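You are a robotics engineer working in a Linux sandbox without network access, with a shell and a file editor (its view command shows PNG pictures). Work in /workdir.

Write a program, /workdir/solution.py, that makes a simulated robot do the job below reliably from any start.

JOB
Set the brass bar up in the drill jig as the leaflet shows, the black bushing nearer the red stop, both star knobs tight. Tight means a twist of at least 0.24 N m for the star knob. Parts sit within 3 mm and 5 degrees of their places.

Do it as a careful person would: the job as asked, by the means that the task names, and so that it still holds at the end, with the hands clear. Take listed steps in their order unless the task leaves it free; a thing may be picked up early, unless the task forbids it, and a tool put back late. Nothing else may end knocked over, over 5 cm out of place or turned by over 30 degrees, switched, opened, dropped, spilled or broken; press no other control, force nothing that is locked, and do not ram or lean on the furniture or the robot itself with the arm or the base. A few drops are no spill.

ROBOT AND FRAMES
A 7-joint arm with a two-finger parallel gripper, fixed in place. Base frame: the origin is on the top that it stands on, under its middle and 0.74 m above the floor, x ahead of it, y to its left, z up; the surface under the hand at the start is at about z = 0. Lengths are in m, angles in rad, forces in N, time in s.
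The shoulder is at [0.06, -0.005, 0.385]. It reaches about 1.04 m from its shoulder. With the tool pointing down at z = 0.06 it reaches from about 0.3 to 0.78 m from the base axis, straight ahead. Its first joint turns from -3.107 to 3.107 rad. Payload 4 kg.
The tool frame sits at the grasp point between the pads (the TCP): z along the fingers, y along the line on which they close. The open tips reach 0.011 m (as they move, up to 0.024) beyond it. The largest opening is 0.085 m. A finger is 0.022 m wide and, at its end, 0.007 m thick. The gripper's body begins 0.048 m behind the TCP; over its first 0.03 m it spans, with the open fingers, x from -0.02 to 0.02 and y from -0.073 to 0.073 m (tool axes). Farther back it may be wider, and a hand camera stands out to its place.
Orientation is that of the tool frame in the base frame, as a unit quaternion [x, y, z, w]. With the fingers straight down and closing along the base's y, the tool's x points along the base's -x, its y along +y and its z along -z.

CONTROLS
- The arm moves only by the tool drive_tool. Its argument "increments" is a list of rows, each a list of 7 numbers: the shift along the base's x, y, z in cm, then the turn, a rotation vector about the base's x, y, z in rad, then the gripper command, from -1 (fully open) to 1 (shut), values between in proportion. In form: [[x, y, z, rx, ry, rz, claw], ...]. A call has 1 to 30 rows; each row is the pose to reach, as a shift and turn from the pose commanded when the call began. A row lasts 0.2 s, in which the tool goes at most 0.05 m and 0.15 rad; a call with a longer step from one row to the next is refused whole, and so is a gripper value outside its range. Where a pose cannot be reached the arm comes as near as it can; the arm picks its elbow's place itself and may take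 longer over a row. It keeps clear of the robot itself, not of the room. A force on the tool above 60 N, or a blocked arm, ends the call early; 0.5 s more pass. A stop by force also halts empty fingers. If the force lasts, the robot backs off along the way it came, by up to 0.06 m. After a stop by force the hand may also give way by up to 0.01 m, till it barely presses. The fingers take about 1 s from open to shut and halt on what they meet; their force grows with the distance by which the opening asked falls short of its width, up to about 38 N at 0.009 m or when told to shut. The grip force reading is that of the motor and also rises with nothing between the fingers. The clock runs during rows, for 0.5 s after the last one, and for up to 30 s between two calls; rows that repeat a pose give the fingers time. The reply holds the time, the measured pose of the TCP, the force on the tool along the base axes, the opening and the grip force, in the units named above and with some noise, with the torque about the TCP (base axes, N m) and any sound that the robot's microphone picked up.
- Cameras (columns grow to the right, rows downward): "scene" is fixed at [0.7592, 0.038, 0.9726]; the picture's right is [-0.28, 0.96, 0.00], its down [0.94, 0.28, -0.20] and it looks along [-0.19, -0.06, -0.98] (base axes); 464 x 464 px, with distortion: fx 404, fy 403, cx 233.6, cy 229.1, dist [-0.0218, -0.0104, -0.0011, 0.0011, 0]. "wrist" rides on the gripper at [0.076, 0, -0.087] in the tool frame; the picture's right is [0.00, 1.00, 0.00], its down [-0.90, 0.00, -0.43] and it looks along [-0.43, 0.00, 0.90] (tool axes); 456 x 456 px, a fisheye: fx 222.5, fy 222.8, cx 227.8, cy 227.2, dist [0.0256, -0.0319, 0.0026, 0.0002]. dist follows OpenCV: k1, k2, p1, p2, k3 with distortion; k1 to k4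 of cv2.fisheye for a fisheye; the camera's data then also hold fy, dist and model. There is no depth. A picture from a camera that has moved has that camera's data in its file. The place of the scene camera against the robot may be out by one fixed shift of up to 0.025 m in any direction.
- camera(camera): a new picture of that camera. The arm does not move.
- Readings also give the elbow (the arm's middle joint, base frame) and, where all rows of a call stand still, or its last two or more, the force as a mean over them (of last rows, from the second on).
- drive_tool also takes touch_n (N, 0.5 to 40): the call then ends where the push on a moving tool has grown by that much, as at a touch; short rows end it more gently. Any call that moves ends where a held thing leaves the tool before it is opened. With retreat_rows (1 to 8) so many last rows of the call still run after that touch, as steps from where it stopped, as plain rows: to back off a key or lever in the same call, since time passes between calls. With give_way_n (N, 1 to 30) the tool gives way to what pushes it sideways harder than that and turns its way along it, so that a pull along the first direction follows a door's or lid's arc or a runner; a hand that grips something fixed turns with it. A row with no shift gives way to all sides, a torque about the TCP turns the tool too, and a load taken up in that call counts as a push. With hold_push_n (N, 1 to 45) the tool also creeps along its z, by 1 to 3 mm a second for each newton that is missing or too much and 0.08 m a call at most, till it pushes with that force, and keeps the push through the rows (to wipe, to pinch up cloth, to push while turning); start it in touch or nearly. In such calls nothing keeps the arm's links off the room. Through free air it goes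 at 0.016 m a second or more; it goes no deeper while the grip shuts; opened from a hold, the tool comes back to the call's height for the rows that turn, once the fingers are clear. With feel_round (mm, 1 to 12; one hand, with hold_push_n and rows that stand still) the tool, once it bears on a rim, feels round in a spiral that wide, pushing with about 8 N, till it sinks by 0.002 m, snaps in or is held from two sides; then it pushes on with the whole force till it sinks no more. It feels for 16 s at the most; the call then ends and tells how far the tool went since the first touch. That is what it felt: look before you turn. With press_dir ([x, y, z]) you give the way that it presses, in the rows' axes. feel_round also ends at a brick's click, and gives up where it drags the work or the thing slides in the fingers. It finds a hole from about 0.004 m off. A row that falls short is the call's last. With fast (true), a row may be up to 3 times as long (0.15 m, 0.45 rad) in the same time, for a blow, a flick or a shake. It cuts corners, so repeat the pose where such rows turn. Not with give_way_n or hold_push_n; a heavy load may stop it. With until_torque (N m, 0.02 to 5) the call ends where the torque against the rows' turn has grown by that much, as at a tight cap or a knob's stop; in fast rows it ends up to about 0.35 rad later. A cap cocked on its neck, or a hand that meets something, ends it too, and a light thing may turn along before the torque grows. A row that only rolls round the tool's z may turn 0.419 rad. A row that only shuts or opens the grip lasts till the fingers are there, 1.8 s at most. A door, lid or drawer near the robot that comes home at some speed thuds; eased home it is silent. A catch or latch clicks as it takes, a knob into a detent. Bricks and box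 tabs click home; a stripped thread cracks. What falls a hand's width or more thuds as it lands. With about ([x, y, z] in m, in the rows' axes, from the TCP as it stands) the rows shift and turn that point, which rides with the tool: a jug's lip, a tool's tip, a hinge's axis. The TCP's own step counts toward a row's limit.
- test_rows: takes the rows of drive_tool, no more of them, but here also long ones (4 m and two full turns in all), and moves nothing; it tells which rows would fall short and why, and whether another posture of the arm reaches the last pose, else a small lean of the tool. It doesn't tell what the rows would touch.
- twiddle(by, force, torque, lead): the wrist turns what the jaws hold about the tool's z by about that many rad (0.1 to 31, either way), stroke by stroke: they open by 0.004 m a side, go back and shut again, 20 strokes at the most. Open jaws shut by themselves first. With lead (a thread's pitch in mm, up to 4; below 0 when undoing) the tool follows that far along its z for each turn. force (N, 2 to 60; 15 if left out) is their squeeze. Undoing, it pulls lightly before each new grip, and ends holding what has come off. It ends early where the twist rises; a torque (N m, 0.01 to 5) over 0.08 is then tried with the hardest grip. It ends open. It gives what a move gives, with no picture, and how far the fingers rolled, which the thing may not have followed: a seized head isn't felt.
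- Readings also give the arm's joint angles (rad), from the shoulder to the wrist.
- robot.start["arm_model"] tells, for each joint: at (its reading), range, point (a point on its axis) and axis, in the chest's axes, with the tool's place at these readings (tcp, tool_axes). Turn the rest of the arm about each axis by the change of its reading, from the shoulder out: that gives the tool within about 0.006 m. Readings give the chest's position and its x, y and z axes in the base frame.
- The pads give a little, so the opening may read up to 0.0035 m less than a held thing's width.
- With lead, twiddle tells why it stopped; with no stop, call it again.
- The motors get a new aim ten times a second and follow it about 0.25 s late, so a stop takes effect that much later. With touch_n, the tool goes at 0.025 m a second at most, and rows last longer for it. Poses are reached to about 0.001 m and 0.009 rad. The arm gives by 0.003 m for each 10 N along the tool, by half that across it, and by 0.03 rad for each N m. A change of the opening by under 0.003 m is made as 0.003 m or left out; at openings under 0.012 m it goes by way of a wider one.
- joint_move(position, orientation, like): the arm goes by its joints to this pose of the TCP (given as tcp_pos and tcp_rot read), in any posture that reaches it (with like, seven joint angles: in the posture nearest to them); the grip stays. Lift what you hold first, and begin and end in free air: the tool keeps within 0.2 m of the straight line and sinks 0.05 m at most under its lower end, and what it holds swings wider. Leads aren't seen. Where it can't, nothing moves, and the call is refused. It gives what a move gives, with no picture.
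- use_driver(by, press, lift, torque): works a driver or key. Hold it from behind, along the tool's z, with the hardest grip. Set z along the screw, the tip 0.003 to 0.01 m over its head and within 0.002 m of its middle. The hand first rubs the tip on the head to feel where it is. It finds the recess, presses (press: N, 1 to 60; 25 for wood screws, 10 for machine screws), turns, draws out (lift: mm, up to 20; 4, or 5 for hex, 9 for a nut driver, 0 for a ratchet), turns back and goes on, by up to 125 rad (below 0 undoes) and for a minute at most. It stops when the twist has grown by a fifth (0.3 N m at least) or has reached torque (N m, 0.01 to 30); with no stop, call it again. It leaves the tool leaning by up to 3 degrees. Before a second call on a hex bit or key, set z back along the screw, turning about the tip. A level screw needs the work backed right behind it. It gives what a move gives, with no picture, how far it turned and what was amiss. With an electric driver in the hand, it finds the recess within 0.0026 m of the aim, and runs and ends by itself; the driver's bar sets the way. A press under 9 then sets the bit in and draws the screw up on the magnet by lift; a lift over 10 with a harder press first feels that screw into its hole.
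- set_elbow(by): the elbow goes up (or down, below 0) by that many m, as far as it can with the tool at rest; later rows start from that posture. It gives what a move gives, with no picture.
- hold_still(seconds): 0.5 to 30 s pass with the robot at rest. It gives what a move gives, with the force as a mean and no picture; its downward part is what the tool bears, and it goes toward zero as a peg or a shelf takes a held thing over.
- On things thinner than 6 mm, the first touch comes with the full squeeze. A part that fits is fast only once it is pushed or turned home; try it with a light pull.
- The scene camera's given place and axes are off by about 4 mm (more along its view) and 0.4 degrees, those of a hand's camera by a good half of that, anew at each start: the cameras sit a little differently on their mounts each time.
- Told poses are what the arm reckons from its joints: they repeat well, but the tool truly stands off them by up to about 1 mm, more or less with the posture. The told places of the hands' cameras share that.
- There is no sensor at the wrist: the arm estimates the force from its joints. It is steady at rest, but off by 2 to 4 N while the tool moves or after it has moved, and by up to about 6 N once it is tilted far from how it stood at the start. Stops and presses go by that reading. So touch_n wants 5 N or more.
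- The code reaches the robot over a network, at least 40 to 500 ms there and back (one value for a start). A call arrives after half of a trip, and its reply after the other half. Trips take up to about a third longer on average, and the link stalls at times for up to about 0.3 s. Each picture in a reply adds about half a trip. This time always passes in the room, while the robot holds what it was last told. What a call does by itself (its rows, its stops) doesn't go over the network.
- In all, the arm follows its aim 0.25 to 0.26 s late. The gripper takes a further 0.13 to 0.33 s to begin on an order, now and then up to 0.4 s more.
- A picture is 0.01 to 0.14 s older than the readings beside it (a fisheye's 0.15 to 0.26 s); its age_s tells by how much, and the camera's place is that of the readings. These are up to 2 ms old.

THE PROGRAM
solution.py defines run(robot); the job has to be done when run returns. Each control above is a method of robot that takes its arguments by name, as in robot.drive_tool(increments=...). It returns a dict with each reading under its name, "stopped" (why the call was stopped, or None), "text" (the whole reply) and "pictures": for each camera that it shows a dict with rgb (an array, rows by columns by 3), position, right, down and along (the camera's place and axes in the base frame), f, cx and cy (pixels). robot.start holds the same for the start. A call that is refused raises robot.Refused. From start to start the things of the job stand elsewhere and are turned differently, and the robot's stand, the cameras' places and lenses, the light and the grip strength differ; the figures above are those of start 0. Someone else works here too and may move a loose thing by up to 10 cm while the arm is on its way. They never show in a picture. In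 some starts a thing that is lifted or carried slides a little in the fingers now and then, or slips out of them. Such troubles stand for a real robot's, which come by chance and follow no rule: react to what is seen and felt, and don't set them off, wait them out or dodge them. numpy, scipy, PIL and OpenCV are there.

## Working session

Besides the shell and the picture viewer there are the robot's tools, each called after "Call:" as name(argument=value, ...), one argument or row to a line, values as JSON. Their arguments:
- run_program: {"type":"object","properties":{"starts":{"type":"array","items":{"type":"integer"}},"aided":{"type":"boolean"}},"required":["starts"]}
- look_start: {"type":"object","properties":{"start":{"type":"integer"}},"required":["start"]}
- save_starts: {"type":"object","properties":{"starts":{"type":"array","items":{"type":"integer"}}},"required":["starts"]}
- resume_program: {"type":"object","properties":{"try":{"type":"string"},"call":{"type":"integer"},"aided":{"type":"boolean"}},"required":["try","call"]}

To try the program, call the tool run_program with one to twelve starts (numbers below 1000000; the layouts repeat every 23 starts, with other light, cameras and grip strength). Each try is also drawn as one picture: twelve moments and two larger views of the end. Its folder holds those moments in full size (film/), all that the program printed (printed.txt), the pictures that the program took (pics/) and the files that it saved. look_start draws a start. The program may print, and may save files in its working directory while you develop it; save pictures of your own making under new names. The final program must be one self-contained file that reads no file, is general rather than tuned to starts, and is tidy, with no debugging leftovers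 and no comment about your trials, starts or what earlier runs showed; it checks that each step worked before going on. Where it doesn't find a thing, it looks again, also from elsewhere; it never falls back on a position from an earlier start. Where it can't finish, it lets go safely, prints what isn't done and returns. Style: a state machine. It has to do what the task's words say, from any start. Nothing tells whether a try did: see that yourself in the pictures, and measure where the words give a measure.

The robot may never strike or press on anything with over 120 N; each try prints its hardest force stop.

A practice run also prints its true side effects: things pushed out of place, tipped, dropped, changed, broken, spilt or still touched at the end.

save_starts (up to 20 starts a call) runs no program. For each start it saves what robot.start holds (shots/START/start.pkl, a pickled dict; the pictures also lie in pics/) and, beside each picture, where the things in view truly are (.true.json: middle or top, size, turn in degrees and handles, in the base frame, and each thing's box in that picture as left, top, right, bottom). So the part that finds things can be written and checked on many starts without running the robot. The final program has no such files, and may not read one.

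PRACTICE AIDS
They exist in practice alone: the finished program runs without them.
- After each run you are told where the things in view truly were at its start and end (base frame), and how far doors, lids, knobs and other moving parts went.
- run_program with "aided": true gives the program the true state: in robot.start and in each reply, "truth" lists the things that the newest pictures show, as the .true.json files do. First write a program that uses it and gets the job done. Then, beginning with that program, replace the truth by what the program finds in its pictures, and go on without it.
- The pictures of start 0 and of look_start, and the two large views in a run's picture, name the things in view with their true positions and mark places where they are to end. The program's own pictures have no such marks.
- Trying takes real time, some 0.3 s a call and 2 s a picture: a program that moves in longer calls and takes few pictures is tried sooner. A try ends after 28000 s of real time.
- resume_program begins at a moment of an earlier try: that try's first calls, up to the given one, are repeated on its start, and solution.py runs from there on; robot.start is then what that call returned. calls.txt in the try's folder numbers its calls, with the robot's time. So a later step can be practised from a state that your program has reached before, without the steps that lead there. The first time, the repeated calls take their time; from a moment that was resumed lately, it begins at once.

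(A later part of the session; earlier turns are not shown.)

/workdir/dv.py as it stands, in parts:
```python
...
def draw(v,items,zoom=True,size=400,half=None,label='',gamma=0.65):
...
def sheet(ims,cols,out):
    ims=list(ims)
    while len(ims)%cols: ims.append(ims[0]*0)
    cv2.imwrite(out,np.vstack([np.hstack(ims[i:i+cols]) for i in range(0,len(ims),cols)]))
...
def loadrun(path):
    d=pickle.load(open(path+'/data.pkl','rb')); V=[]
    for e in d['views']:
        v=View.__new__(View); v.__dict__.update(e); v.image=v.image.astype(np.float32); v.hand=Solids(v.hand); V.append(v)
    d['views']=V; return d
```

```bash
cd /workdir && cat src/50_plan.py src/60_job.py
```

```text
# ---------------------------------------------------------------- planning views and grasps

APPROACH = 0.045        # length of the straight move down to a part
LEAST_GAP = 1 * MM
PAD_HALF_WIDTH, PAD_LENGTH = 11, 24


def tool_tilt(tool):
    return np.arccos(np.clip(-tool[..., 2, 2], -1, 1))


def wrist_roll(tool):
    """The angle from the direction away from the arm's base to the camera's side of the hand."""
    x, y = (tool[..., :2, 3] - 0.3 * tool[..., :2, 2]).T
    closing_x, closing_y = tool[..., :2, 1].T
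    return np.arctan2(closing_x * x + closing_y * y, closing_x * y - closing_y * x)


def vantages(target, distance, earlier, roll, firmly):
    """Tool poses that show the target from another side than the earlier eyes, the best first.
    They keep near the given roll of the wrist, the more so the larger `firmly` is."""
    leans = [np.zeros(3)] + [tilt * axis for tilt in (0.3, 0.6) for axis in circle(6)]
    sights = unit(np.array([(0, 0.1, 1), (0.45, -0.1, 1), (-0.45, -0.1, 1), (0, -0.45, 1)]))
    options = []
    for side in circle(12):
        for lean in leans:
            tool = pose(target, turn(lean) @ hand_pose(target, -EZ, side)[:3, :3])
            camera = tool @ CAMERA_MOUNT
            effort = firmly * abs(wrist_roll(tool) - roll) + 0.4 * tool_tilt(tool)
            for back in -sights @ camera[:3, :3].T:
                cost = effort + 3 * (angle_between(back, EZ) - min(0.5, 0.1 / distance)) ** 2
                cost += sum(3 * max(0, 0.75 - angle_between(back, eye - target)) for eye in earlier)
                options += [(cost + 2 * (far - 1), tool, target + far * distance * back - camera[:3, 3])
                            for far in (1, 1.25, 1.55, 2)]
    options.sort(key=lambda option: option[0])
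    return (shifted(tool, by) for _, tool, by in options)


@dataclass(eq=False)
class Grip:
    """A way to hold a part: the tool's pose in the part's frame."""
    tool: np.ndarray
    width: float
    cost: float


def grips(kind):
    """The ways to pinch a kind of part, leaving out those that its symmetries give."""
    found = []
    for hold in kind.holds:
        frame = flat_pose(*np.array(hold.middle) * MM, hold.yaw)
        across, along = (np.linspace(-half, half, 9) for half in hold.half_size)
        patch = np.stack(np.meshgrid(across, [0], along), axis=-1).reshape(-1, 3)
        for pitch in np.radians(np.arange(-180, 180, 10)):
            rotation = turn(pitch * EY) @ np.diag([-1.0, 1.0, -1.0])
            touched = patch @ rotation
            for aside in (0, -5, 5):
                for reach in (9, 6.5, 4.5, 3.5, 2, 0.5, -1, -3):
                    share = np.mean((np.abs(touched[:, 0] - aside) < PAD_HALF_WIDTH + 0.1)
                                    & (touched[:, 2] < reach) & (touched[:, 2] > reach - PAD_LENGTH))
                    if share < 0.4 or reach < 3 and np.ptp(touched[:, 2]) < 3:
                        continue
                    tcp = np.array([aside * MM, 0, reach * MM - fingertip(hold.width * MM)])
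                    cost = hold.cost + 2 * (1 - share) ** 2 + 0.06 * abs(aside) + 0.02 * (9 - reach)
                    found.append(Grip(frame @ pose(rotation @ tcp, rotation), hold.width * MM, cost))
    return found


@dataclass
class Landing:
    """The hand at a part that is taken or left, with the way there."""
    tool: np.ndarray
    opening: float
    hover: np.ndarray
    cost: float
    joints: np.ndarray = None       # at the hover


class GraspPlanner:
    """Chooses one grip that works both where a part lies and where it is to go."""

    def __init__(self, kinematics, solids):
        self.kinematics, self.solids = kinematics, solids
        self.rooms = {}

    def room(self, opening):
        if opening not in self.rooms:
            self.rooms[opening] = Room(self.kinematics, self.solids, opening)
        return self.rooms[opening]

    def landing(self, tool, width, rise, ways):
        """A landing at this tool pose if the hand has room there and on one of the ways."""
        if self.room(width).gap(tool) < LEAST_GAP:
            return None
        for spare, penalty in ((0.018, 0), (0.010, 0.15), (0.006, 0.4)):
            room = self.room(width + spare)
            if room.gap(tool) < LEAST_GAP:
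                continue
            for way in ways:
                gaps = [room.gap(shifted(tool, way * up)) for up in np.linspace(0.005, rise, 4)]
                hover = shifted(tool, way * rise)
                if min(gaps) >= 2 * MM and self.kinematics.in_reach(hover):
                    squeeze = 0.15 * max(0, 5 - min(gaps) / MM) + 0.03 * max(0, 20 - gaps[-1] / MM)
                    return Landing(tool, width + spare, hover, penalty + squeeze)
        return None

    def is_reachable(self, landing):
        room = self.room(landing.opening)
        landing.joints = room.posture(landing.hover, 2 * MM)
        return (landing.joints is not None
                and room.posture(landing.tool, LEAST_GAP, landing.joints) is not None)

    def options(self, place, symmetries, grip, roll, steepest):
        """The tool poses of one grip on a part at that place, and a first guess at their cost."""
        tools = place @ symmetries @ grip.tool
        tools = tools[(tool_tilt(tools) < steepest) & (np.abs(tools[:, 2, 1]) < 0.5)
                      & self.kinematics.in_reach(tools)]
        costs = 0.8 * tool_tilt(tools) ** 2 + 3 * tools[:, 2, 1] ** 2
        costs += 0.05 * np.abs(wrist_roll(tools) - roll)
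        return tools[costs.argsort()], np.sort(costs)

    def best_landing(self, options, width, rise, ways):
        """The cheapest of these tool poses that the arm can reach, with its whole cost."""
        best = None
        for tool, cost in zip(*options):
            if best and cost >= best.cost - 0.05:
                break
            landing = self.landing(tool, width, rise, ways(tool))
            if landing and (not best or cost + landing.cost < best.cost) and self.is_reachable(landing):
                landing.cost += cost
                best = landing
        return best

    def leaving(self, kind, grip, goal, rise, roll, steepest):
        """The best landing that leaves a held part at the goal."""
        options = self.options(goal, kind.symmetries, grip, roll, steepest)
        return self.best_landing(options, grip.width, rise, lambda tool: [EZ])

    def plan(self, part, goals, rise, roll, steepest):
        """The cheapest (taking, leaving, grip) that brings the part to one of the goals."""
        kind, ranked = part.kind, []
        for grip in GRIPS[kind]:
            takes = self.options(part.place, kind.symmetries, grip, roll, 1.15)
            for goal in goals if len(takes[1]) else []:
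                leaves = self.options(goal, kind.symmetries, grip, roll, steepest)
                if len(leaves[1]):
                    ranked.append((grip.cost + takes[1][0] + leaves[1][0], grip, takes, goal))
        best, best_cost, takings = None, 6.0, {}
        for least, grip, takes, goal in sorted(ranked, key=lambda entry: entry[0]):
            if least >= best_cost - 0.2:
                break
            if grip not in takings:
                takings[grip] = self.best_landing(takes, grip.width, APPROACH,
                                                  lambda tool: [-tool[:3, 2], EZ])
            taking = takings[grip]
            leaving = taking and self.leaving(kind, grip, goal, rise, wrist_roll(taking.tool), steepest)
            if leaving and grip.cost + taking.cost + leaving.cost < best_cost:
                best, best_cost = (taking, leaving, grip), grip.cost + taking.cost + leaving.cost
        return best, best_cost


GRIPS = {kind: grips(kind) for kind in {seat.kind for seat in SEATS}}


# ---------------------------------------------------------------- the job

HOVER_GAP = 0.008       # between a held part and what it is to go onto, for the last look
TOUCH = 8.0             # N
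TWIST = 0.4             # N m
THREAD_PITCH = 1.25     # mm


robot_keys = ('truth', 'text', 'pictures', 'tcp_pos', 'tcp_rot', 'elbow', 'chest axes', 'chest position', 'joint angles', 'stopped')
class Job:
    """The state machine. Each state is a method that returns the next state, or None."""

    def __init__(self, robot):
        self.robot = robot
        self.arm = Arm(robot)
        self.correction = np.eye(4)
        self.camera_shift = (apply(self.arm.pose, CAMERA_MOUNT[:3, 3])
                             - robot.start["pictures"]["wrist"]["position"])
        self.jig = None
        self.furniture = NO_SOLIDS
        self.parts = []
        self.seat = self.part = None
        self.held = None        # the held part's pose in the tool frame
        self.views = []

    # ------------------------------------------------------------ moving and looking

    def surroundings(self, without=None, margin=0.0):
        solids = (JIG.body + KIT_BOARD.body).at(self.jig) + self.furniture.grown(4 * margin)
        for part in self.parts:
            if part is not without:
                solids += part.body.grown(0 if part.seat else margin)
        return solids

    def obstacles(self, without=None):
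        return BENCH + self.surroundings(without, 2 * MM)

    def room(self):
        if self.held is None:
            return Room(self.arm.kinematics, self.obstacles(), self.arm.opening)
        return Room(self.arm.kinematics, self.obstacles(self.part), self.arm.opening,
                    apply(self.held, self.part.kind.skin))

    def travel(self, joints, tool, room=None):
        """Goes to a posture through free air; False if there is no way."""
        way = (room or self.room()).route(self.arm.joints, joints)
        for posture in way or []:
            self.arm.swing(posture, tool if posture is joints else None)
            if self.arm.stopped:
                raise Trouble(f"a move was stopped: {self.arm.stopped}")
        return way is not None

    def look(self):
        self.arm.rest()
        picture = self.robot.camera(camera="wrist")["pictures"]["wrist"]
        picture = {**picture, "position": picture["position"] + self.camera_shift}
        return View(picture, self.correction, hand_solids(self.arm.opening).at(self.arm.pose))

    def look_at(self, target, distance, earlier=(), without=None, roll=None):
        """A view of the target from a new side."""
        room, screens = self.room(), self.surroundings(without) + STAND
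        around = target + 0.012 * np.vstack([circle(4), EZ])
        around = around[screens.distance(around) > 0]
        wish = (wrist_roll(self.arm.pose), 0.15) if roll is None else (roll, 1.0)
        for tool in vantages(target, distance, [view.eye for view in earlier], *wish):
            if not self.arm.kinematics.in_reach(tool):
                continue
            if screens.hide(around, apply(tool, CAMERA_MOUNT[:3, 3])).sum() > 1:
                continue
            joints = room.posture(tool, 0.022)
            if joints is not None and self.travel(joints, tool, room):
                return self.look()
        raise Trouble("found no place to look from")

    # ------------------------------------------------------------ states

    def calibrate_camera(self):
        views, middle = [], apply(self.jig, (0, 0, BASE_TOP * MM))
        side = -1 if wrist_roll(self.arm.pose) < 0 else 1
        for distance, roll in ((0.24, 0.7), (0.18, 2.3), (0.15, 1.3), (0.15, -0.7), (0.18, -2.3)):
            views.append(self.look_at(middle + 0.02 * EZ, distance, views[-2:], roll=side * roll))
        self.correction, self.jig = calibrate(JIG, self.jig, views)
        log("calibration", fmt(self.correction), fmt(self.jig))
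        return self.choose

    def choose(self):
        empty = [seat for seat in SEATS if not any(part.seat is seat for part in self.parts)]
        if not empty:
            return None
        self.seat = empty[0]
        loose = [part for part in self.parts if part.kind is self.seat.kind and not part.seat]
        self.part = min(loose, key=lambda part: np.linalg.norm(part.middle[:2] - self.arm.pose[:2, 3]))
        log("==", self.seat.name)
        return self.inspect

    def inspect(self):
        part = self.part
        self.arm.set_opening(FULL_OPENING)
        self.views = []
        for _ in range(2):
            self.views.append(self.look_at(part.middle, 0.15 + part.kind.radius / 2, self.views, part))
        part.place, score = self.identify(part)
        part.place = part.kind.squared_up(part.place)
        log("inspect", fmt(part.place), round(score, 2))
        return self.plan

    def plan(self):
        part, seat = self.part, self.seat
        planner = GraspPlanner(self.arm.kinematics, self.obstacles(part))
        roll = wrist_roll(self.arm.pose)
        steepest = 0.02 if part.kind is KNOB else 0.65
        best, cost = planner.plan(part, [self.jig @ seat.place], seat.depth + HOVER_GAP, roll, steepest)
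        self.direct = best is not None
        if best is None:
            goals = [self.jig @ flat_pose(.2, .03, .006, 0) @ y @ part.kind.rests[0]
                     for y in spins(1 if part.kind.is_round else 6)]
            best, cost = planner.plan(part, goals, 0.02, roll, 1.15)
        if best is None:
            raise Trouble(f"found no way to take the {part.kind.name}")
        self.taking, self.leaving, self.grip = best
        log("plan", round(cost, 2), "direct", self.direct, "open", self.taking.opening, "grip", fmt(inverse(self.grip.tool)))
        return self.pick

    def pick(self):
        part, taking, arm = self.part, self.taking, self.arm
        grasp = inverse(part.place) @ taking.tool
        arm.set_opening(taking.opening)
        if not self.travel(taking.joints, taking.hover):
            raise Trouble(f"found no way to the {part.kind.name}")
        view = self.look()
        others = self.surroundings(part)
        place, score = fit(part.kind.shape, part.place, [view], others, firmness([0.003, 0.003, 0.0001, 0.001, 0.001, 0.02]))
        log("hover", difference(place, part.place) * 1000, round(score, 2))
        part.place = part.kind.nearest_twin(place, part.place)
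        arm.move(part.place @ grasp, touch_n=TOUCH)
        log("at grasp", difference(arm.pose, part.place @ grasp) * 1000, arm.stopped, arm.force)
        before = self.look().told @ inverse(CAMERA_MOUNT)
        arm.set_opening(0)
        log("closed", arm.opening, arm.reply["grip_force"], arm.force, difference(arm.pose, before) * 1000)
        self.held = self.taken = inverse(before) @ part.place
        arm.move(shifted(arm.aim, 0.015 * EZ), stride=0.005)
        log("lift", arm.opening, arm.force, arm.stopped)
        arm.move(shifted(arm.aim, (taking.hover - taking.tool)[:3, 3] * 0.7))
        self.check_held(self.look())
        return self.align if self.direct else self.set_down

    def check_held(self, view):
        kind, tool = self.part.kind, view.told @ inverse(CAMERA_MOUNT)
        prior = firmness([0.0002, 0.001, 0.0002, 0.004, 0.003, 0.004], tool[:3, :3])
        place, score = fit(kind.shape, tool @ self.held, [view], NO_SOLIDS, prior, anchor=tool @ self.taken)
        held = kind.nearest_twin(inverse(tool) @ place, self.held)
        free, fs = fit(kind.shape, place, [view], NO_SOLIDS, firmness([0.003, 0.003, 0.003, 0.01, 0.1, 0.01], tool[:3, :3]), WIDE_FIT)
        log("held", difference(held, self.taken) * 1000, round(score, 2), "free", difference(inverse(tool) @ free, self.taken) * 1000, round(fs, 2), self.arm.opening)
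        view.note = (kind.name, tool @ held)
        self.held = held

    def align(self):
        arm, kind, seat = self.arm, self.part.kind, self.seat
        goal = kind.nearest_twin(self.jig @ seat.place, self.leaving.tool @ self.held)
        hover = shifted(goal, (seat.depth + HOVER_GAP) * EZ) @ inverse(self.held)
        high = shifted(hover, 0.025 * EZ)
        joints = arm.kinematics.solve(high, self.leaving.joints)
        if joints is None or not self.travel(joints, high):
            raise Trouble("found no way to the jig")
        arm.move(hover, touch_n=TOUCH)
        for _ in range(3):
            view = self.look()
            self.check_held(view)
            tool = view.told @ inverse(CAMERA_MOUNT)
            screens = kind.shape.body.at(tool @ self.held)
            for part in self.parts:
                if part.seat:
                    screens += part.body
            jig, score = fit(JIG, self.jig, [view], screens, firmness([0.003] * 3 + [0.002, 0.002, 0.004]))
            goal = kind.nearest_twin(jig @ seat.place, tool @ self.held)
            step = difference(shifted(goal, (seat.depth + HOVER_GAP) * EZ) @ inverse(self.held), tool)
            log("jig", difference(jig, self.jig) * 1000, round(score, 2), "step", step * 1000, "tool", difference(tool, arm.pose)[:3] * 1000)
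            target = nudged(arm.pose, step)
            self.seated_tool = shifted(target, -(seat.depth + HOVER_GAP) * EZ)
            if np.linalg.norm(step[:2]) < 1.5 * MM and np.linalg.norm(step[3:]) < 0.02:
                break
            arm.move(target)
        return self.insert

    def insert(self):
        arm, seat = self.arm, self.seat
        arm.move(shifted(self.seated_tool, (seat.depth + 0.004) * EZ))
        arm.move(shifted(self.seated_tool, -0.003 * EZ), stride=0.0015, touch_n=TOUCH)
        log("down", difference(arm.pose, self.seated_tool) * 1000, arm.force, str(arm.stopped)[:70])
        self.look()
        if arm.pose[2, 3] - self.seated_tool[2, 3] > 0.0015 and seat.kind is not KNOB:
            arm.drive(np.zeros((3, 6)), hold_push_n=15, feel_round=3, press_dir=[0, 0, -1])
            log("feel", difference(arm.pose, self.seated_tool) * 1000, arm.force, str(arm.stopped)[:70])
        return self.tighten if seat.kind is KNOB else self.release

    def tighten(self):
        arm = self.arm
        for _ in range(4):
            arm.read(self.robot.twiddle(by=20, force=20, torque=TWIST, lead=THREAD_PITCH))
            log("twiddle", difference(arm.pose, self.seated_tool) * 1000, arm.opening, arm.reply["ft_torque"], arm.reply["text"].split("chest axes")[-1][45:], {k: v for k, v in arm.reply.items() if k not in robot_keys})
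            arm.claw = 1 - 2 * arm.opening / FULL_OPENING
            self.look()
            if arm.stopped:
                break
        return self.release

    def release(self):
        arm, part = self.arm, self.part
        arm.set_opening(self.leaving.opening)
        self.held = None
        arm.move(shifted(arm.aim, 0.045 * EZ), stride=0.008)
        view = self.look()
        goal = self.jig @ self.seat.place
        place, score = fit(part.kind.shape, goal, [view], self.surroundings(part), LEVEL)
        log("seated", difference(part.kind.nearest_twin(place, goal), goal) * 1000, round(score, 2))
        part.place, part.seat = goal, self.seat
        return self.choose

    def set_down(self):
        arm, part = self.arm, self.part
        high = shifted(self.leaving.tool, 0.035 * EZ)
        joints = arm.kinematics.solve(high, self.leaving.joints)
        if joints is None or not self.travel(joints, high):
            raise Trouble("found no way to a free spot")
        arm.move(shifted(self.leaving.tool, -0.004 * EZ), stride=0.003, touch_n=6)
        log("set down", difference(arm.pose, self.leaving.tool) * 1000, arm.force, arm.stopped)
        part.place = arm.pose @ self.held
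        arm.set_opening(self.leaving.opening)
        self.held = None
        arm.move(shifted(arm.aim, 0.045 * EZ), stride=0.008)
        return self.inspect
```

```bash
cd /workdir && cat dev_aided.py; echo ------; cat dev_collect.py | tail -80; echo ------; cat dv.py; echo -----; cat tw.py
```

```text
import pickle, time, traceback
np.set_printoptions(precision=1, suppress=True, linewidth=200)
def fmt(p): return '%s %s'%(np.round(p[:3,3]*1000,1),np.round(np.degrees(turn_vector(p[:3,:3])),1))
KINDS={s.kind.name:s.kind for s in SEATS}
REC=dict(views=[],calls=[],lines=[]); CLOCK=[0]
def log(*a):
    line='%d|%.0f '%(len(REC['calls']),CLOCK[0])+' '.join(str(x) for x in a); REC['lines'].append(line)
class Proxy:
    def __init__(s,r): s.r=r; s.start=r.start; s.Refused=r.Refused; s.truth={}; s.note(r.start)
    def note(s,r):
        CLOCK[0]=r.get('time',CLOCK[0])
        if r.get('truth') is not None:
            s.last=r['truth']
            for t in r['truth']:
                if 'centre' in t: s.truth[(t['name'],tuple(t['centre']))]=t
    def __getattr__(s,n):
        def f(**k):
            r=getattr(s.r,n)(**k); s.note(r); REC['calls'].append((n,k,{a:b for a,b in r.items() if a!='pictures'})); return r
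        return f
def place_of(t,J):
    k=KINDS[t['name']]; c=np.array(t['centre']); R=turn(np.radians(t['yaw'])*EZ)
    if t['tilt']>40: R=R@turn(np.radians(t['tilt'])*EX)
    elif t['tilt']>1:
        x,y,_=apply(inverse(J),c)/MM; d=np.abs([x-BOARD[0],x-BOARD[1],y-BOARD[2],y-BOARD[3]]); out=J[:3,:3]@[-EX,EX,-EY,EY][d.argmin()]
        if k is BAR: out=R[:,0]*np.sign(R[:,0]@out)
        R=turn(np.radians(t['tilt'])*np.cross(EZ,out))@R
    if k is BAR: R=R@turn(np.pi/2*EY)
    return pose(c-R@k.middle,R)
class Aided(Job):
    def begin(self):
        T=list(self.robot.truth.values()); d={t['name']:t for t in T}; pin=d['stop pin']
        J=self.jig=flat_pose(*pin['centre'][:2],0,np.radians(pin['yaw']))@pose((-.395,-.083,0))
        self.parts=[Part(KINDS[t['name']],place_of(t,J)) for t in T if t['name'] in KINDS]
        self.furn()
        for x,y in((0,.05),(.38,.03)): self.look_at(apply(J,(x,y,0)),0.42)
        return self.calibrate_camera
    def furn(self):
        J=self.jig; t={t['name']:t for t in self.robot.truth.values()}.get('drill jig leaflet')
        self.furniture=TUB.body.at(J@pose((.635,.063,0)))+(LEAFLET.body.at(flat_pose(*t['centre'][:2],0,np.radians(t['yaw']))) if t else Shape().box(-200,500,200,500,0,270,False).body.at(J))
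    def look(self):
        v=super().look(); v.state=self.state; v.call=len(REC['calls']); v.tool=self.arm.pose; v.opening=self.arm.opening; v.truth=self.robot.last
        v.jig=self.jig; v.held=self.held; v.part=self.part and (self.part.kind.name,self.part.place); v.seated=[(p.kind.name,p.place) for p in self.parts if p.seat]
        REC['views'].append(v); self.furn(); return v
    def identify(self,part):
        part.place=part.place
        T=[t for t in self.robot.last if t['name']==part.kind.name]; t=min(T,key=lambda t:np.linalg.norm(t['centre']-part.middle)); log(t)
        P=place_of(t,self.jig); starts=[P]
        if t['tilt']>40: starts=[shifted(y@pose(P[:3,3]-t['centre'],P[:3,:3])@z,t['centre']) for y in spins(12) for z in (np.eye(4),flat_pose(0,0,0,np.pi/6))]
        p,s=max((fit(part.kind.shape,P,self.views,self.surroundings(part),spreads=WIDE_FIT) for P in starts),key=lambda r:r[1])
        log('free fit',apply(p,part.kind.middle)*1000,fmt(p))
        if t['tilt']==0:
            R=part.kind.nearest_twin(p,P)[:3,:3]; up=R.T@EZ; i=np.abs(up).argmax()
            if part.kind is BAR: up=unit(up*(1,1,0))
            else: up=np.eye(3)[i]*np.sign(up[i])
            R=turn(np.cross(R@up,EZ))@R; p=pose(apply(p,part.kind.middle)-R@part.kind.middle,R)
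            p,s=fit(part.kind.shape,p,self.views,self.surroundings(part),firmness([.02,.02,.02,.0005,.0005,.5]))
        return p,s
def run(robot):
    job=Aided(Proxy(robot)); state=job.begin
    try:
        while state: job.state=state.__name__; state=state()
    except Exception: log(traceback.format_exc())
    for v in REC['views']:
        v.__dict__.pop('edge_maps',None); v.image=np.clip(v.image+0.5,0,255).astype(np.uint8); v.hand=v.hand.solids
    REC['views']=[v.__dict__ for v in REC['views']]; REC['start']={k:v for k,v in robot.start.items() if k!='pictures'}
    pickle.dump(REC,open('data.pkl','wb')); open('log.txt','w').write('\n'.join(REC['lines'])+'\n'); print(REC['lines'][-1][-300:])
------
                if 'centre' in t: s.truth[(t['name'],tuple(t['centre']))]=t
    def __getattr__(s,n):
        def f(**k):
            r=getattr(s.r,n)(**k); s.note(r); REC['calls'].append((n,k,{a:b for a,b in r.items() if a!='pictures'})); return r
        return f
def place_of(t,J):
    k=KINDS[t['name']]; c=np.array(t['centre']); R=turn(np.radians(t['yaw'])*EZ)
    if t['tilt']>40: R=R@turn(np.radians(t['tilt'])*EX)
    elif t['tilt']>1:
        x,y,_=apply(inverse(J),c)/MM; d=np.abs([x-BOARD[0],x-BOARD[1],y-BOARD[2],y-BOARD[3]]); out=J[:3,:3]@[-EX,EX,-EY,EY][d.argmin()]
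        if k is BAR: out=R[:,0]*np.sign(R[:,0]@out)
        R=turn(np.radians(t['tilt'])*np.cross(EZ,out))@R
    if k is BAR: R=R@turn(np.pi/2*EY)
    return pose(c-R@k.middle,R)
class Aided(Job):
    def begin(self):
        T=list(self.robot.truth.values()); d={t['name']:t for t in T}; pin=d['stop pin']
        J=self.jig=flat_pose(*pin['centre'][:2],0,np.radians(pin['yaw']))@pose((-.395,-.083,0))
        self.parts=[Part(KINDS[t['name']],place_of(t,J)) for t in T if t['name'] in KINDS]
        self.furn()
        for x,y in((0,.05),(.38,.03)): self.look_at(apply(J,(x,y,0)),0.42)
        return self.calibrate_camera
    def furn(self):
        J=self.jig; t={t['name']:t for t in self.robot.truth.values()}.get('drill jig leaflet')
        self.furniture=TUB.body.at(J@pose((.635,.063,0)))+(LEAFLET.body.at(flat_pose(*t['centre'][:2],0,np.radians(t['yaw']))) if t else Shape().box(-200,500,200,500,0,270,False).body.at(J))
    def look(self):
        v=super().look(); v.state=self.state; v.call=len(REC['calls']); v.tool=self.arm.pose; v.opening=self.arm.opening; v.truth=self.robot.last
        v.jig=self.jig; v.held=self.held; v.part=self.part and (self.part.kind.name,self.part.place); v.seated=[(p.kind.name,p.place) for p in self.parts if p.seat]
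        REC['views'].append(v); self.furn(); return v
    def identify(self,part):
        part.place=part.place
        T=[t for t in self.robot.last if t['name']==part.kind.name]; t=min(T,key=lambda t:np.linalg.norm(t['centre']-part.middle)); log(t)
        P=place_of(t,self.jig); starts=[P]
        if t['tilt']>40: starts=[shifted(y@pose(P[:3,3]-t['centre'],P[:3,:3])@z,t['centre']) for y in spins(12) for z in (np.eye(4),flat_pose(0,0,0,np.pi/6))]
        p,s=max((fit(part.kind.shape,P,self.views,self.surroundings(part),spreads=WIDE_FIT) for P in starts),key=lambda r:r[1])
        log('free fit',apply(p,part.kind.middle)*1000,fmt(p))
        if t['tilt']==0:
            R=part.kind.nearest_twin(p,P)[:3,:3]; up=R.T@EZ; i=np.abs(up).argmax()
            if part.kind is BAR: up=unit(up*(1,1,0))
            else: up=np.eye(3)[i]*np.sign(up[i])
            R=turn(np.cross(R@up,EZ))@R; p=pose(apply(p,part.kind.middle)-R@part.kind.middle,R)
            p,s=fit(part.kind.shape,p,self.views,self.surroundings(part),firmness([.02,.02,.02,.0005,.0005,.5]))
        return p,s
def run(robot):
    job=Aided(Proxy(robot)); state=job.begin
    try:
        while state: job.state=state.__name__; state=state()
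    except Exception: log(traceback.format_exc())
    for v in REC['views']:
        v.__dict__.pop('edge_maps',None); v.image=np.clip(v.image+0.5,0,255).astype(np.uint8); v.hand=v.hand.solids
    REC['views']=[v.__dict__ for v in REC['views']]; REC['start']={k:v for k,v in robot.start.items() if k!='pictures'}
    pickle.dump(REC,open('data.pkl','wb')); open('log.txt','w').write('\n'.join(REC['lines'])+'\n'); print(REC['lines'][-1][-300:])

class Collect(Aided):
    def begin(self):
        arm=self.arm; self.state='overview'; T=list(self.robot.truth.values()); pin={t['name']:t for t in T}['stop pin']
        J=self.jig=flat_pose(*pin['centre'][:2],0,np.radians(pin['yaw']))@pose((-.395,-.083,0)); self.J0=J
        self.parts=[Part(KINDS[t['name']],place_of(t,J)) for t in T if t['name'] in KINDS]
        self.look()
        arm.move(shifted(arm.aim,(0.36-arm.pose[2,3])*EZ))
        room=Room(arm.kinematics,Solids([np.array([[0,0,1,0.28]])]),FULL_OPENING); side=np.sign(arm.pose[1,3])
        for az in(0.85*side,0,-0.85*side):
            out=turn(az*EZ)@EX; tool=hand_pose(0.42*out+0.36*EZ,0.3*out-EZ,out)
            self.travel(room.posture(tool,0.02),tool,room); self.look()
        self.state='high'
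        for x,y in((.45,.05),(0.1,.12)): self.look_at(apply(J,(x,y,0)),0.42)
        self.state='calibrate_camera'; self.calibrate_camera()
        self.state='survey'
        for x,y in((-.17,.09),(-.17,-.07),(.14,-.12),(.38,-.12),(.4,.06),(.14,.15)):
            c=apply(self.jig,(x,y,0.01))
            try: self.look_at(c,0.27)
            except Trouble as e: log('survey',x,y,e)
        left=list(self.parts); REC['parts']=[]
        while left:
            self.part=p=min(left,key=lambda p:np.linalg.norm(p.middle-arm.pose[:3,3])); left.remove(p); self.state='inspect'; n=len(REC['views'])
            T=[t for t in self.robot.last if t['name']==p.kind.name]
            try: self.inspect(); REC['parts'].append((p.kind.name,p.place,n))
            except Exception as e: log('inspect',p.kind.name,repr(e))
        REC['correction']=self.correction; REC['jig']=self.jig; REC['J0']=J; REC['truth']=list(self.robot.truth.values())
Aided=Collect
------
import time,glob,pickle,sys,os,json
for f in sorted(glob.glob('/workdir/src/[0-9]*.py')): exec(compile(open(f).read(),f,'exec'))
np.set_printoptions(precision=2,suppress=True,linewidth=170)
def mkview(e,corr=np.eye(4)): return View(e['pic'],corr,hand_solids(e.get('opening',0.085)).at(e['tool']))
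def draw(v,items,zoom=True,size=400,half=None,label='',gamma=0.65):
    pts=[v.project(v.outline(s,p,o)[0]) for s,p,o in items]; allp=np.vstack(pts) if pts else np.zeros((0,2))
    if zoom and len(allp):
        lo,hi=allp.min(0),allp.max(0); m=(lo+hi)/2; h=half or (hi-lo).max()/2+8
    else: m=np.array([228,228.]); h=228
    k=size/2/h; M=np.array([[k,0,size/2-k*m[0]],[0,k,size/2-k*m[1]]])
    im=cv2.warpAffine(np.clip(v.image[:,:,::-1],0,255).astype(np.float32),M,(size,size),flags=cv2.INTER_CUBIC); im=(255*(np.clip(im,0,255)/255.)**gamma).astype(np.uint8)
    cols=[(0,255,0),(255,0,255),(0,255,255),(255,255,0),(0,0,255)]
    for i,p in enumerate(pts):
        for u in p@M[:,:2].T+M[:,2]:
            x,y=int(round(u[0])),int(round(u[1]))
            if 0<=x<size-1 and 0<=y<size-1: im[y:y+2,x:x+2]=cols[i%5]
    cv2.putText(im,label,(3,14),0,0.45,(0,255,255),1); return im
def sheet(ims,cols,out):
    ims=list(ims)
    while len(ims)%cols: ims.append(ims[0]*0)
    cv2.imwrite(out,np.vstack([np.hstack(ims[i:i+cols]) for i in range(0,len(ims),cols)]))
def fmt(p): return '%s %s'%(np.round(p[:3,3]*1000,1),np.round(np.degrees(turn_vector(p[:3,:3])),1))
KINDS={s.kind.name:s.kind for s in SEATS}
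def loadrun(path):
    d=pickle.load(open(path+'/data.pkl','rb')); V=[]
    for e in d['views']:
        v=View.__new__(View); v.__dict__.update(e); v.image=v.image.astype(np.float32); v.hand=Solids(v.hand); V.append(v)
    d['views']=V; return d
-----
from dv import *
KINDS={s.kind.name:s.kind for s in SEATS}
def truth(S):
    T={}
    for s in (S,S+23,S+46):
      for f in glob.glob(f'shots/{s}/pics/*.true.json'):
        d=json.load(open(f)); d=d['things'] if isinstance(d,dict) else d
        for t in d:
            if 'centre' in t and (s==S or t['name'] not in KINDS): T[(t['name'],tuple(t['centre']))]=t
    return list(T.values())
def jig_of(T):
    pin=[t for t in T if t['name']=='stop pin'][0]
    return flat_pose(*pin['centre'][:2],0,np.radians(pin['yaw']))@pose((-.395,-.083,0))
def place_of(t,J):
    k=KINDS[t['name']]; c=np.array(t['centre']); R=turn(np.radians(t['yaw'])*EZ)
    if t['tilt']>40: R=R@turn(np.radians(t['tilt'])*EX)
    elif t['tilt']>1:
        x,y,_=apply(inverse(J),c)/MM; d=np.abs([x-BOARD[0],x-BOARD[1],y-BOARD[2],y-BOARD[3]]); out=J[:3,:3]@[-EX,EX,-EY,EY][d.argmin()]
        if k is BAR: out=R[:,0]*np.sign(R[:,0]@out)
        R=turn(np.radians(t['tilt'])*np.cross(EZ,out))@R
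    if k is BAR: R=R@turn(np.pi/2*EY)
    return pose(c-R@k.middle,R)
def furniture(T,J):
    S=BENCH+(JIG.body+KIT_BOARD.body).at(J); d={t['name']:t for t in T}
    t=d.get('drill jig leaflet')
    if t: S=S+LEAFLET.body.at(flat_pose(*t['centre'][:2],0,np.radians(t['yaw']))).grown(0.008)
    return S+TUB.body.at(J@pose((.635,.063,0))).grown(0.005)
```

```bash
cd /workdir && ls runs runs/013_start93 runs/013_start93/pics | head -80; cat runs/013_start93/log.txt | cut -c1-250; cat t8.py; cat t5.py
```

```text
runs:
002_start1
004_start10
005_start10
006_start0
007_start10
008_start4
008_start5
009_start0
010_start0
010_start3
011_start0
012_start0
013_start103
013_start106
013_start108
013_start110
013_start112
013_start113
013_start114
013_start93
013_start94
013_start96
013_start97
013_start98

runs/013_start93:
calls.txt
data.pkl
film
film.png
log.txt
pics
printed.txt
solution.py

runs/013_start93/pics:
000_scene.json
000_scene.png
000_wrist.json
000_wrist.png
002_wrist.json
002_wrist.png
007_wrist.json
007_wrist.png
011_wrist.json
011_wrist.png
015_wrist.json
015_wrist.png
019_wrist.json
019_wrist.png
023_wrist.json
023_wrist.png
026_wrist.json
026_wrist.png
030_wrist.json
030_wrist.png
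035_wrist.json
035_wrist.png
041_wrist.json
041_wrist.png
048_wrist.json
048_wrist.png
051_wrist.json
051_wrist.png
055_wrist.json
055_wrist.png
059_wrist.json
059_wrist.png
062_wrist.json
062_wrist.png
066_wrist.json
066_wrist.png
069_wrist.json
069_wrist.png
074_wrist.json
074_wrist.png
078_wrist.json
078_wrist.png
082_wrist.json
38|73 calibration [-0.2 -1.7 -2.4] [ 0.1  0.  -0.1] [404.8 -79.7   0.1] [ 0.   0.1 45.1]
63|102 {'name': 'star knob', 'centre': [0.619, 0.105, 0.019], 'size': [0.032, 0.032, 0.026], 'yaw': 167.0, 'tilt': 0, 'foot_top_z': [0.006, 0.032]}
63|102 free fit [618.5 104.7  18. ] [618.4 104.3   5.1] [  0.6   2.6 169. ]
63|102 inspect [618.5 104.9   5.1] [ -0.    0.  168.8] 0.33
70|110 {'name': 'gold drill bushing', 'centre': [0.659, 0.132, 0.017], 'size': [0.02, 0.02, 0.022], 'yaw': -152.0, 'tilt': 0, 'foot_top_z': [0.006, 0.028]}
70|110 free fit [658.2 131.6  17.3] [657.6 131.8   6. ] [  -3.6    2.8 -152. ]
70|110 inspect [658.4 131.5   5.9] [  -0.    0. -152.] 0.39
79|129 {'name': 'star knob', 'centre': [0.846, 0.127, 0.013], 'size': [0.032, 0.032, 0.026], 'yaw': 93.0, 'tilt': 0, 'foot_top_z': [0.0, 0.026]}
79|129 free fit [844.7 127.   12.4] [844.4 127.6  -0.5] [ 2.9 -1.1 93.4]
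79|129 inspect [844.8 126.8  -0.7] [ 0.  -0.  93.5] 0.28
87|140 {'name': 'black drill bushing', 'centre': [0.687, 0.014, 0.011], 'size': [0.02, 0.02, 0.022], 'yaw': 82.0, 'tilt': 0, 'foot_top_z': [0.0, 0.022]}
87|140 free fit [687.   14.2  11.6] [686.5  14.3   0.3] [ 2.   1.5 82. ]
87|140 inspect [687.   14.1   0. ] [ 0.  0. 82.] 0.41
94|150 {'name': 'bushing plate', 'centre': [0.594, -0.115, 0.005], 'size': [0.058, 0.104, 0.01], 'yaw': 33.0, 'tilt': 0, 'foot_top_z': [0.0, 0.01]}
94|150 free fit [ 593.8 -114.9    5.5] [ 593.8 -114.9    0.5] [ 0.1 -0.1 32.6]
94|150 inspect [ 593.8 -115.     0.5] [ 0.  -0.  32.6] 0.56
101|158 {'name': 'vee block', 'centre': [0.359, -0.229, 0.021], 'size': [0.024, 0.044, 0.03], 'yaw': -14.0, 'tilt': 0, 'foot_top_z': [0.006, 0.036]}
101|158 free fit [ 358.9 -228.4   21.3] [ 358.8 -228.4    6.3] [ -0.    0.6 -13.5]
101|158 inspect [ 359.  -228.4    6.3] [ -0.    0.  -13.5] 0.33
111|171 {'name': 'vee block', 'centre': [0.25, -0.083, 0.021], 'size': [0.024, 0.044, 0.03], 'yaw': 84.0, 'tilt': 0, 'foot_top_z': [0.006, 0.036]}
111|171 free fit [250.2 -83.1  21.1] [250.2 -83.1   6.1] [ 0.1 -0.3 83.8]
111|171 inspect [250.2 -83.1   6.2] [ 0.  -0.  83.8] 0.35
120|188 {'name': 'brass bar', 'centre': [0.478, 0.297, 0.01], 'size': [0.12, 0.02, 0.02], 'yaw': -163.0, 'tilt': 131, 'foot_top_z': [-0.004, 0.024]}
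120|188 free fit [476.7 296.9  10.8] [419.3 279.5  11. ] [ 95.5  61.9 108.9]
120|188 inspect [419.3 279.5  11. ] [-118.5  -17.6 -118. ] 0.54
129|198 {'name': 'stop pin', 'centre': [0.626, 0.258, 0.034], 'size': [0.01, 0.01, 0.056], 'yaw': 45.0, 'tilt': 0, 'foot_top_z': [0.006, 0.062]}
129|198 free fit [625.3 258.   34.9] [624.9 258.1   7. ] [ 0.6  0.5 45. ]
129|198 inspect [625.3 257.9   6.5] [ 0.  0. 45.] 0.33
from dv import *
d=loadrun(sys.argv[1]); ims=[]; V=d['views']
for i,v in enumerate(V):
    print(i,v.call,v.state,end='; ')
for i in map(int,sys.argv[2:]):
    v=V[abs(i)]; k=KINDS[v.part[0]]
    P=v.note[1] if hasattr(v,'note') else [w for w in V[abs(i):] if w.state=='pick'][0].part[1] if v.state=='inspect' else v.part[1]
    ims.append(draw(v,[(k.shape,P,NO_SOLIDS)]+([(JIG,v.jig,k.shape.body.at(P))] if i<0 else []),zoom=i>0,size=480,label=f'{i} {v.state}'))
sheet(ims,4,'v/a.png')
from tw import *
for S in map(int,sys.argv[1:]):
    T=truth(S); J=jig_of(T); F=furniture(T,J); K=Kinematics(pickle.load(open(f'shots/{S}/start.pkl','rb')))
    parts=[Part(KINDS[t['name']],place_of(t,J)) for t in T if t['name'] in KINDS]; out=[]
    for s in SEATS:
        p=[p for p in parts if p.kind is s.kind and not p.seat][0]
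        W=F
        for o in parts:
            if o is not p: W=W+(o.body if o.seat else o.body.grown(0.002))
        t=time.time(); G=GraspPlanner(K,W); b,c=G.plan(p,[J@s.place],s.depth+0.008,0,0.02 if s.kind is KNOB else 0.65); tag=''
        if not b:
            tag='S'; b,c=G.plan(p,[J@flat_pose(.2,.03,.006,0)@y@s.kind.rests[0] for y in spins(1 if s.kind.is_round else 6)],0.02,0,1.15)
        out.append('%s%s %s(%.0f)'%(tag,s.kind.name[:3],'%.1f/%.0f/%.0f'%(c,np.degrees(tool_tilt(b[0].tool)),np.degrees(tool_tilt(b[1].tool))) if b else 'NONE',time.time()-t))
        p.seat=s; p.place=J@s.place
    print(S,' '.join(out),flush=True)
```

View /workdir/start0/pics/000_scene.png

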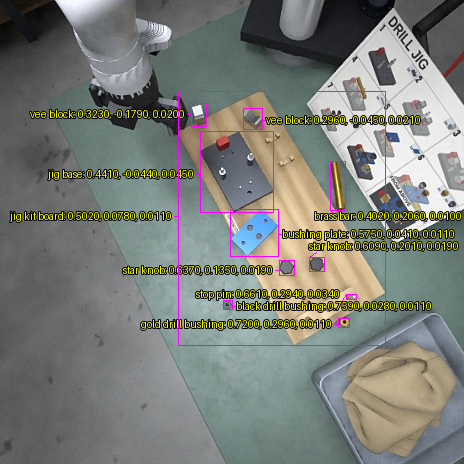

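```bash
cd /workdir && export OMP_NUM_THREADS=1 OPENBLAS_NUM_THREADS=1 && cat > u1.py <<'E'
from dv import *
ims=[]
for S in sys.argv[2:]:
    d=loadrun(f'runs/013_start{S}')
    for v in d['views']:
        if v.state in sys.argv[1].split(','): ims.append(draw(v,[],zoom=False,size=340,label=f'{S} {v.state}',gamma=0.8))
sheet(ims,6,'v/a.png')
E
python u1.py overview,high 93 94 96 97
```

```text
(no output)
```

View /workdir/v/a.png

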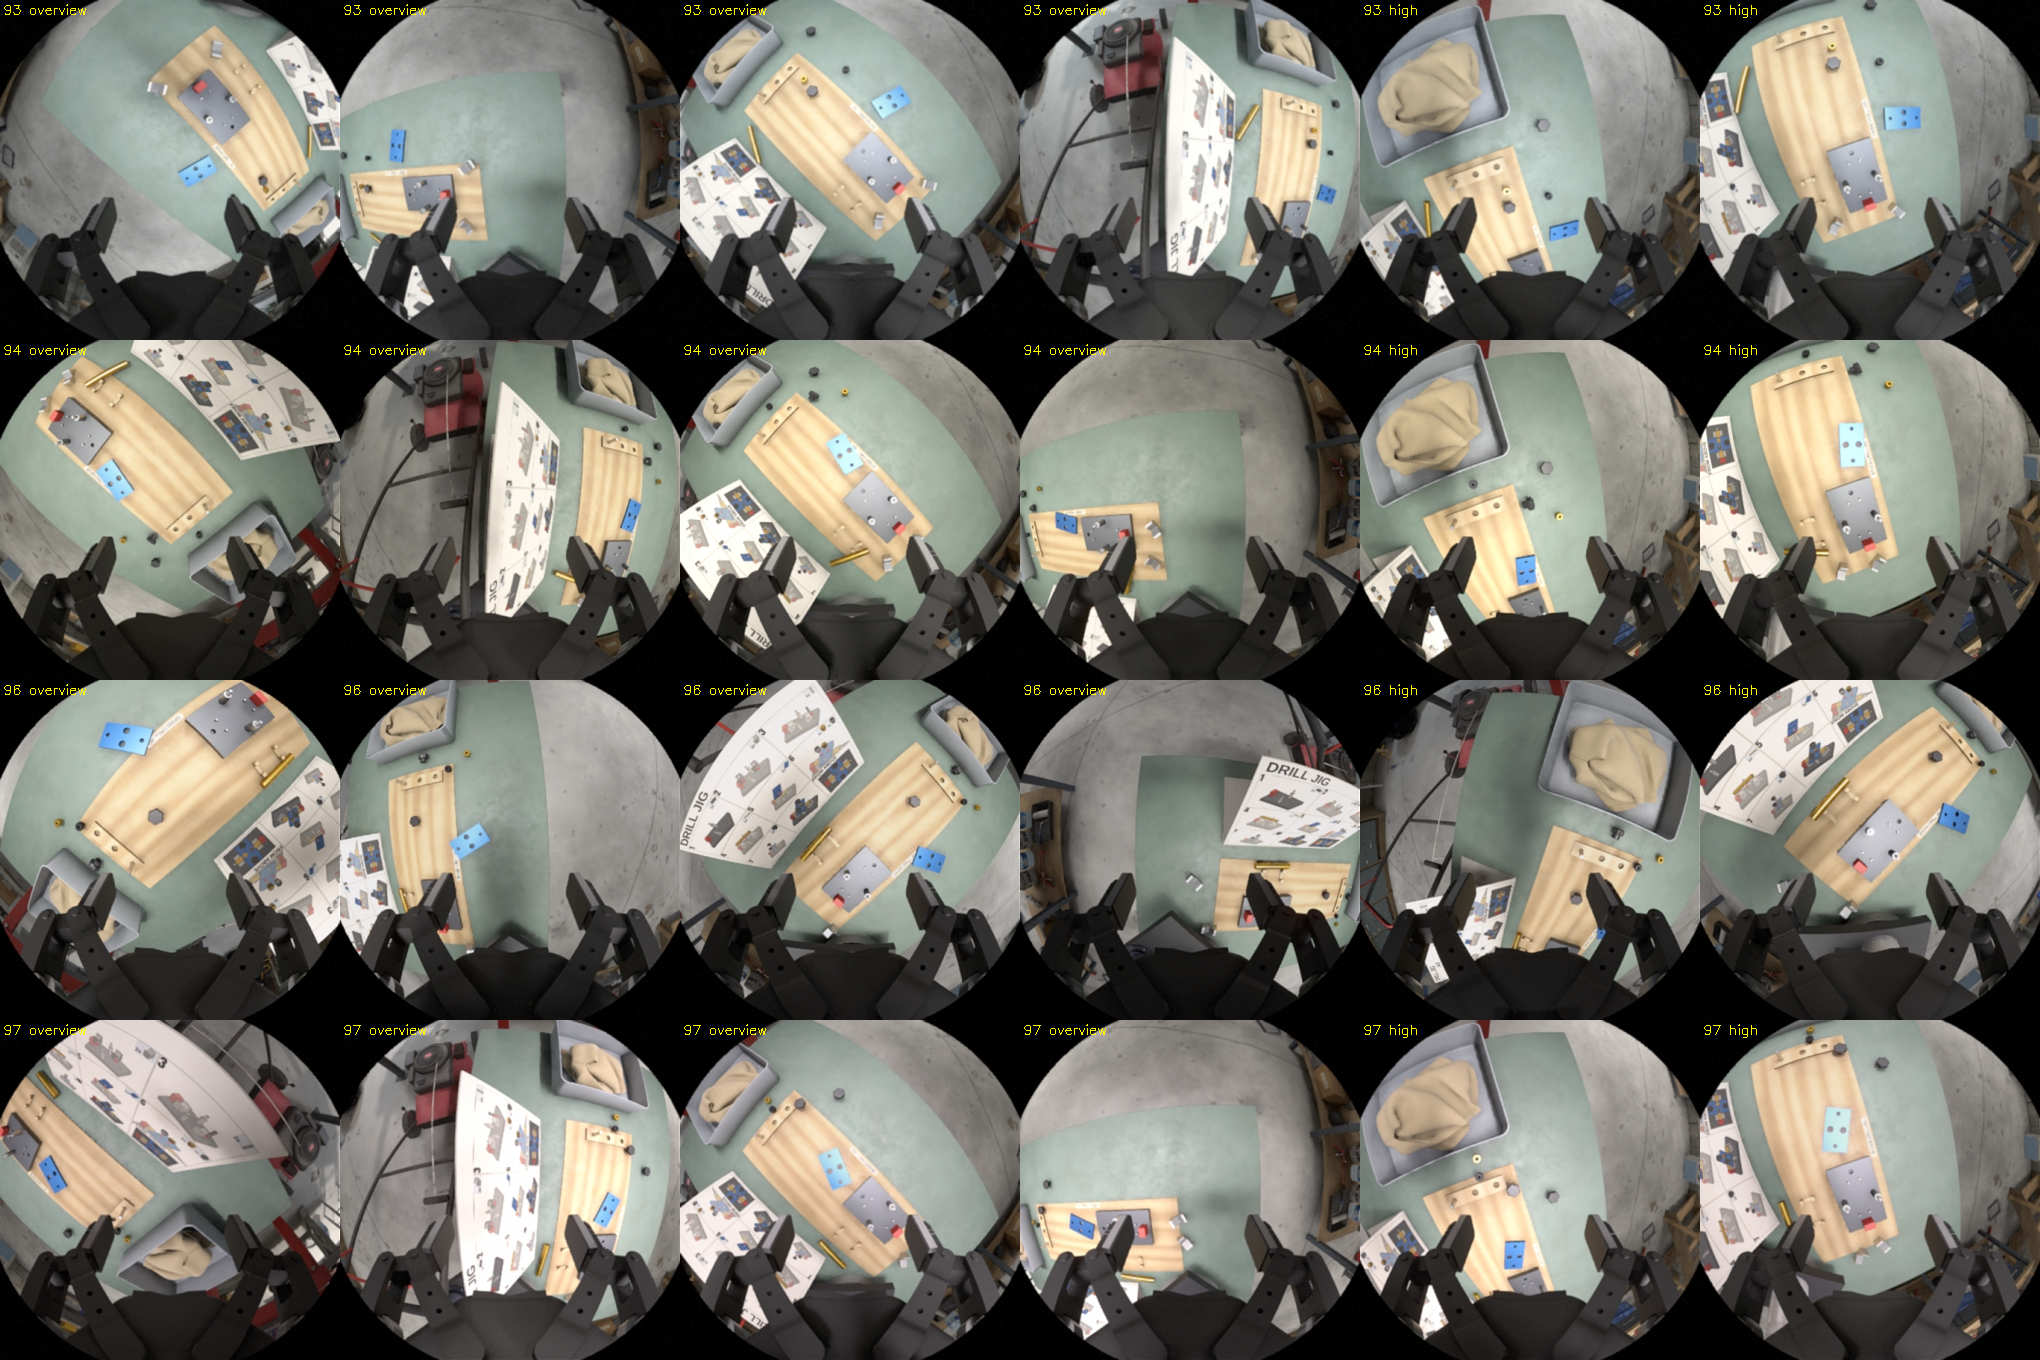

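```bash
cd /workdir && export OMP_NUM_THREADS=1 OPENBLAS_NUM_THREADS=1 && python u1.py survey 96 103 112 113; grep -h -E "calibration|Traceback|survey|inspect [a-z]" runs/013_*/log.txt | cut -c1-200
```

```text
39|77 calibration [ 0.8 -2.1 -3.7] [-0.2  0.2  0.1] [406.1  -9.9  -1.6] [-0.1 -0.  44.9]
38|77 calibration [2.  0.2 0.4] [-0.3  0.1  0.1] [ 279.7 -243.3   -0.6] [-0.  -0.1 -0.2]
35|76 calibration [ 0.7  1.5 -0. ] [0.1 0.1 0.1] [369.9  26.5  -0.1] [-0.1 -0.1 45. ]
39|79 calibration [ 2.  -0.2 -6.3] [-0.4 -0.1 -0.1] [ 279.4 -342.3   -0.6] [ 0.2  0.1 -0.2]
38|79 calibration [-2.7  0.7 -0.6] [-0.  -0.1 -0.2] [308.9 -16.3  -0.6] [  0.    0.  -44.9]
36|65 calibration [ 1.   1.2 -4.7] [-0.2 -0.   0.1] [440.1 -44.5  -1.1] [-0.1  0.1 44.8]
39|88 calibration [ 0.1 -2.5 -0.8] [-0.3  0.   0.1] [405.4  -9.1  -0.5] [-0.1  0.  44.8]
38|73 calibration [-0.2 -1.7 -2.4] [ 0.1  0.  -0.1] [404.8 -79.7   0.1] [ 0.   0.1 45.1]
38|77 calibration [-0.3 -0.7  0.8] [ 0.  -0.   0.1] [405.3 -79.9   0.2] [-0.1 -0.  45. ]
38|76 calibration [-0.3  1.5  0.9] [-0.  -0.1  0. ] [308.7 -16.    0.3] [ -0.    0.2 -45. ]
35|67 calibration [ 0.3 -0.3  1.7] [-0.2  0.2  0.1] [333.8 -80.2  -0.4] [ 0.1  0.2 44.9]
38|78 calibration [0.4 0.6 5.1] [-0.2  0.1 -0.1] [ 279.8 -343.5   -0.5] [0.  0.1 0.1]
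```

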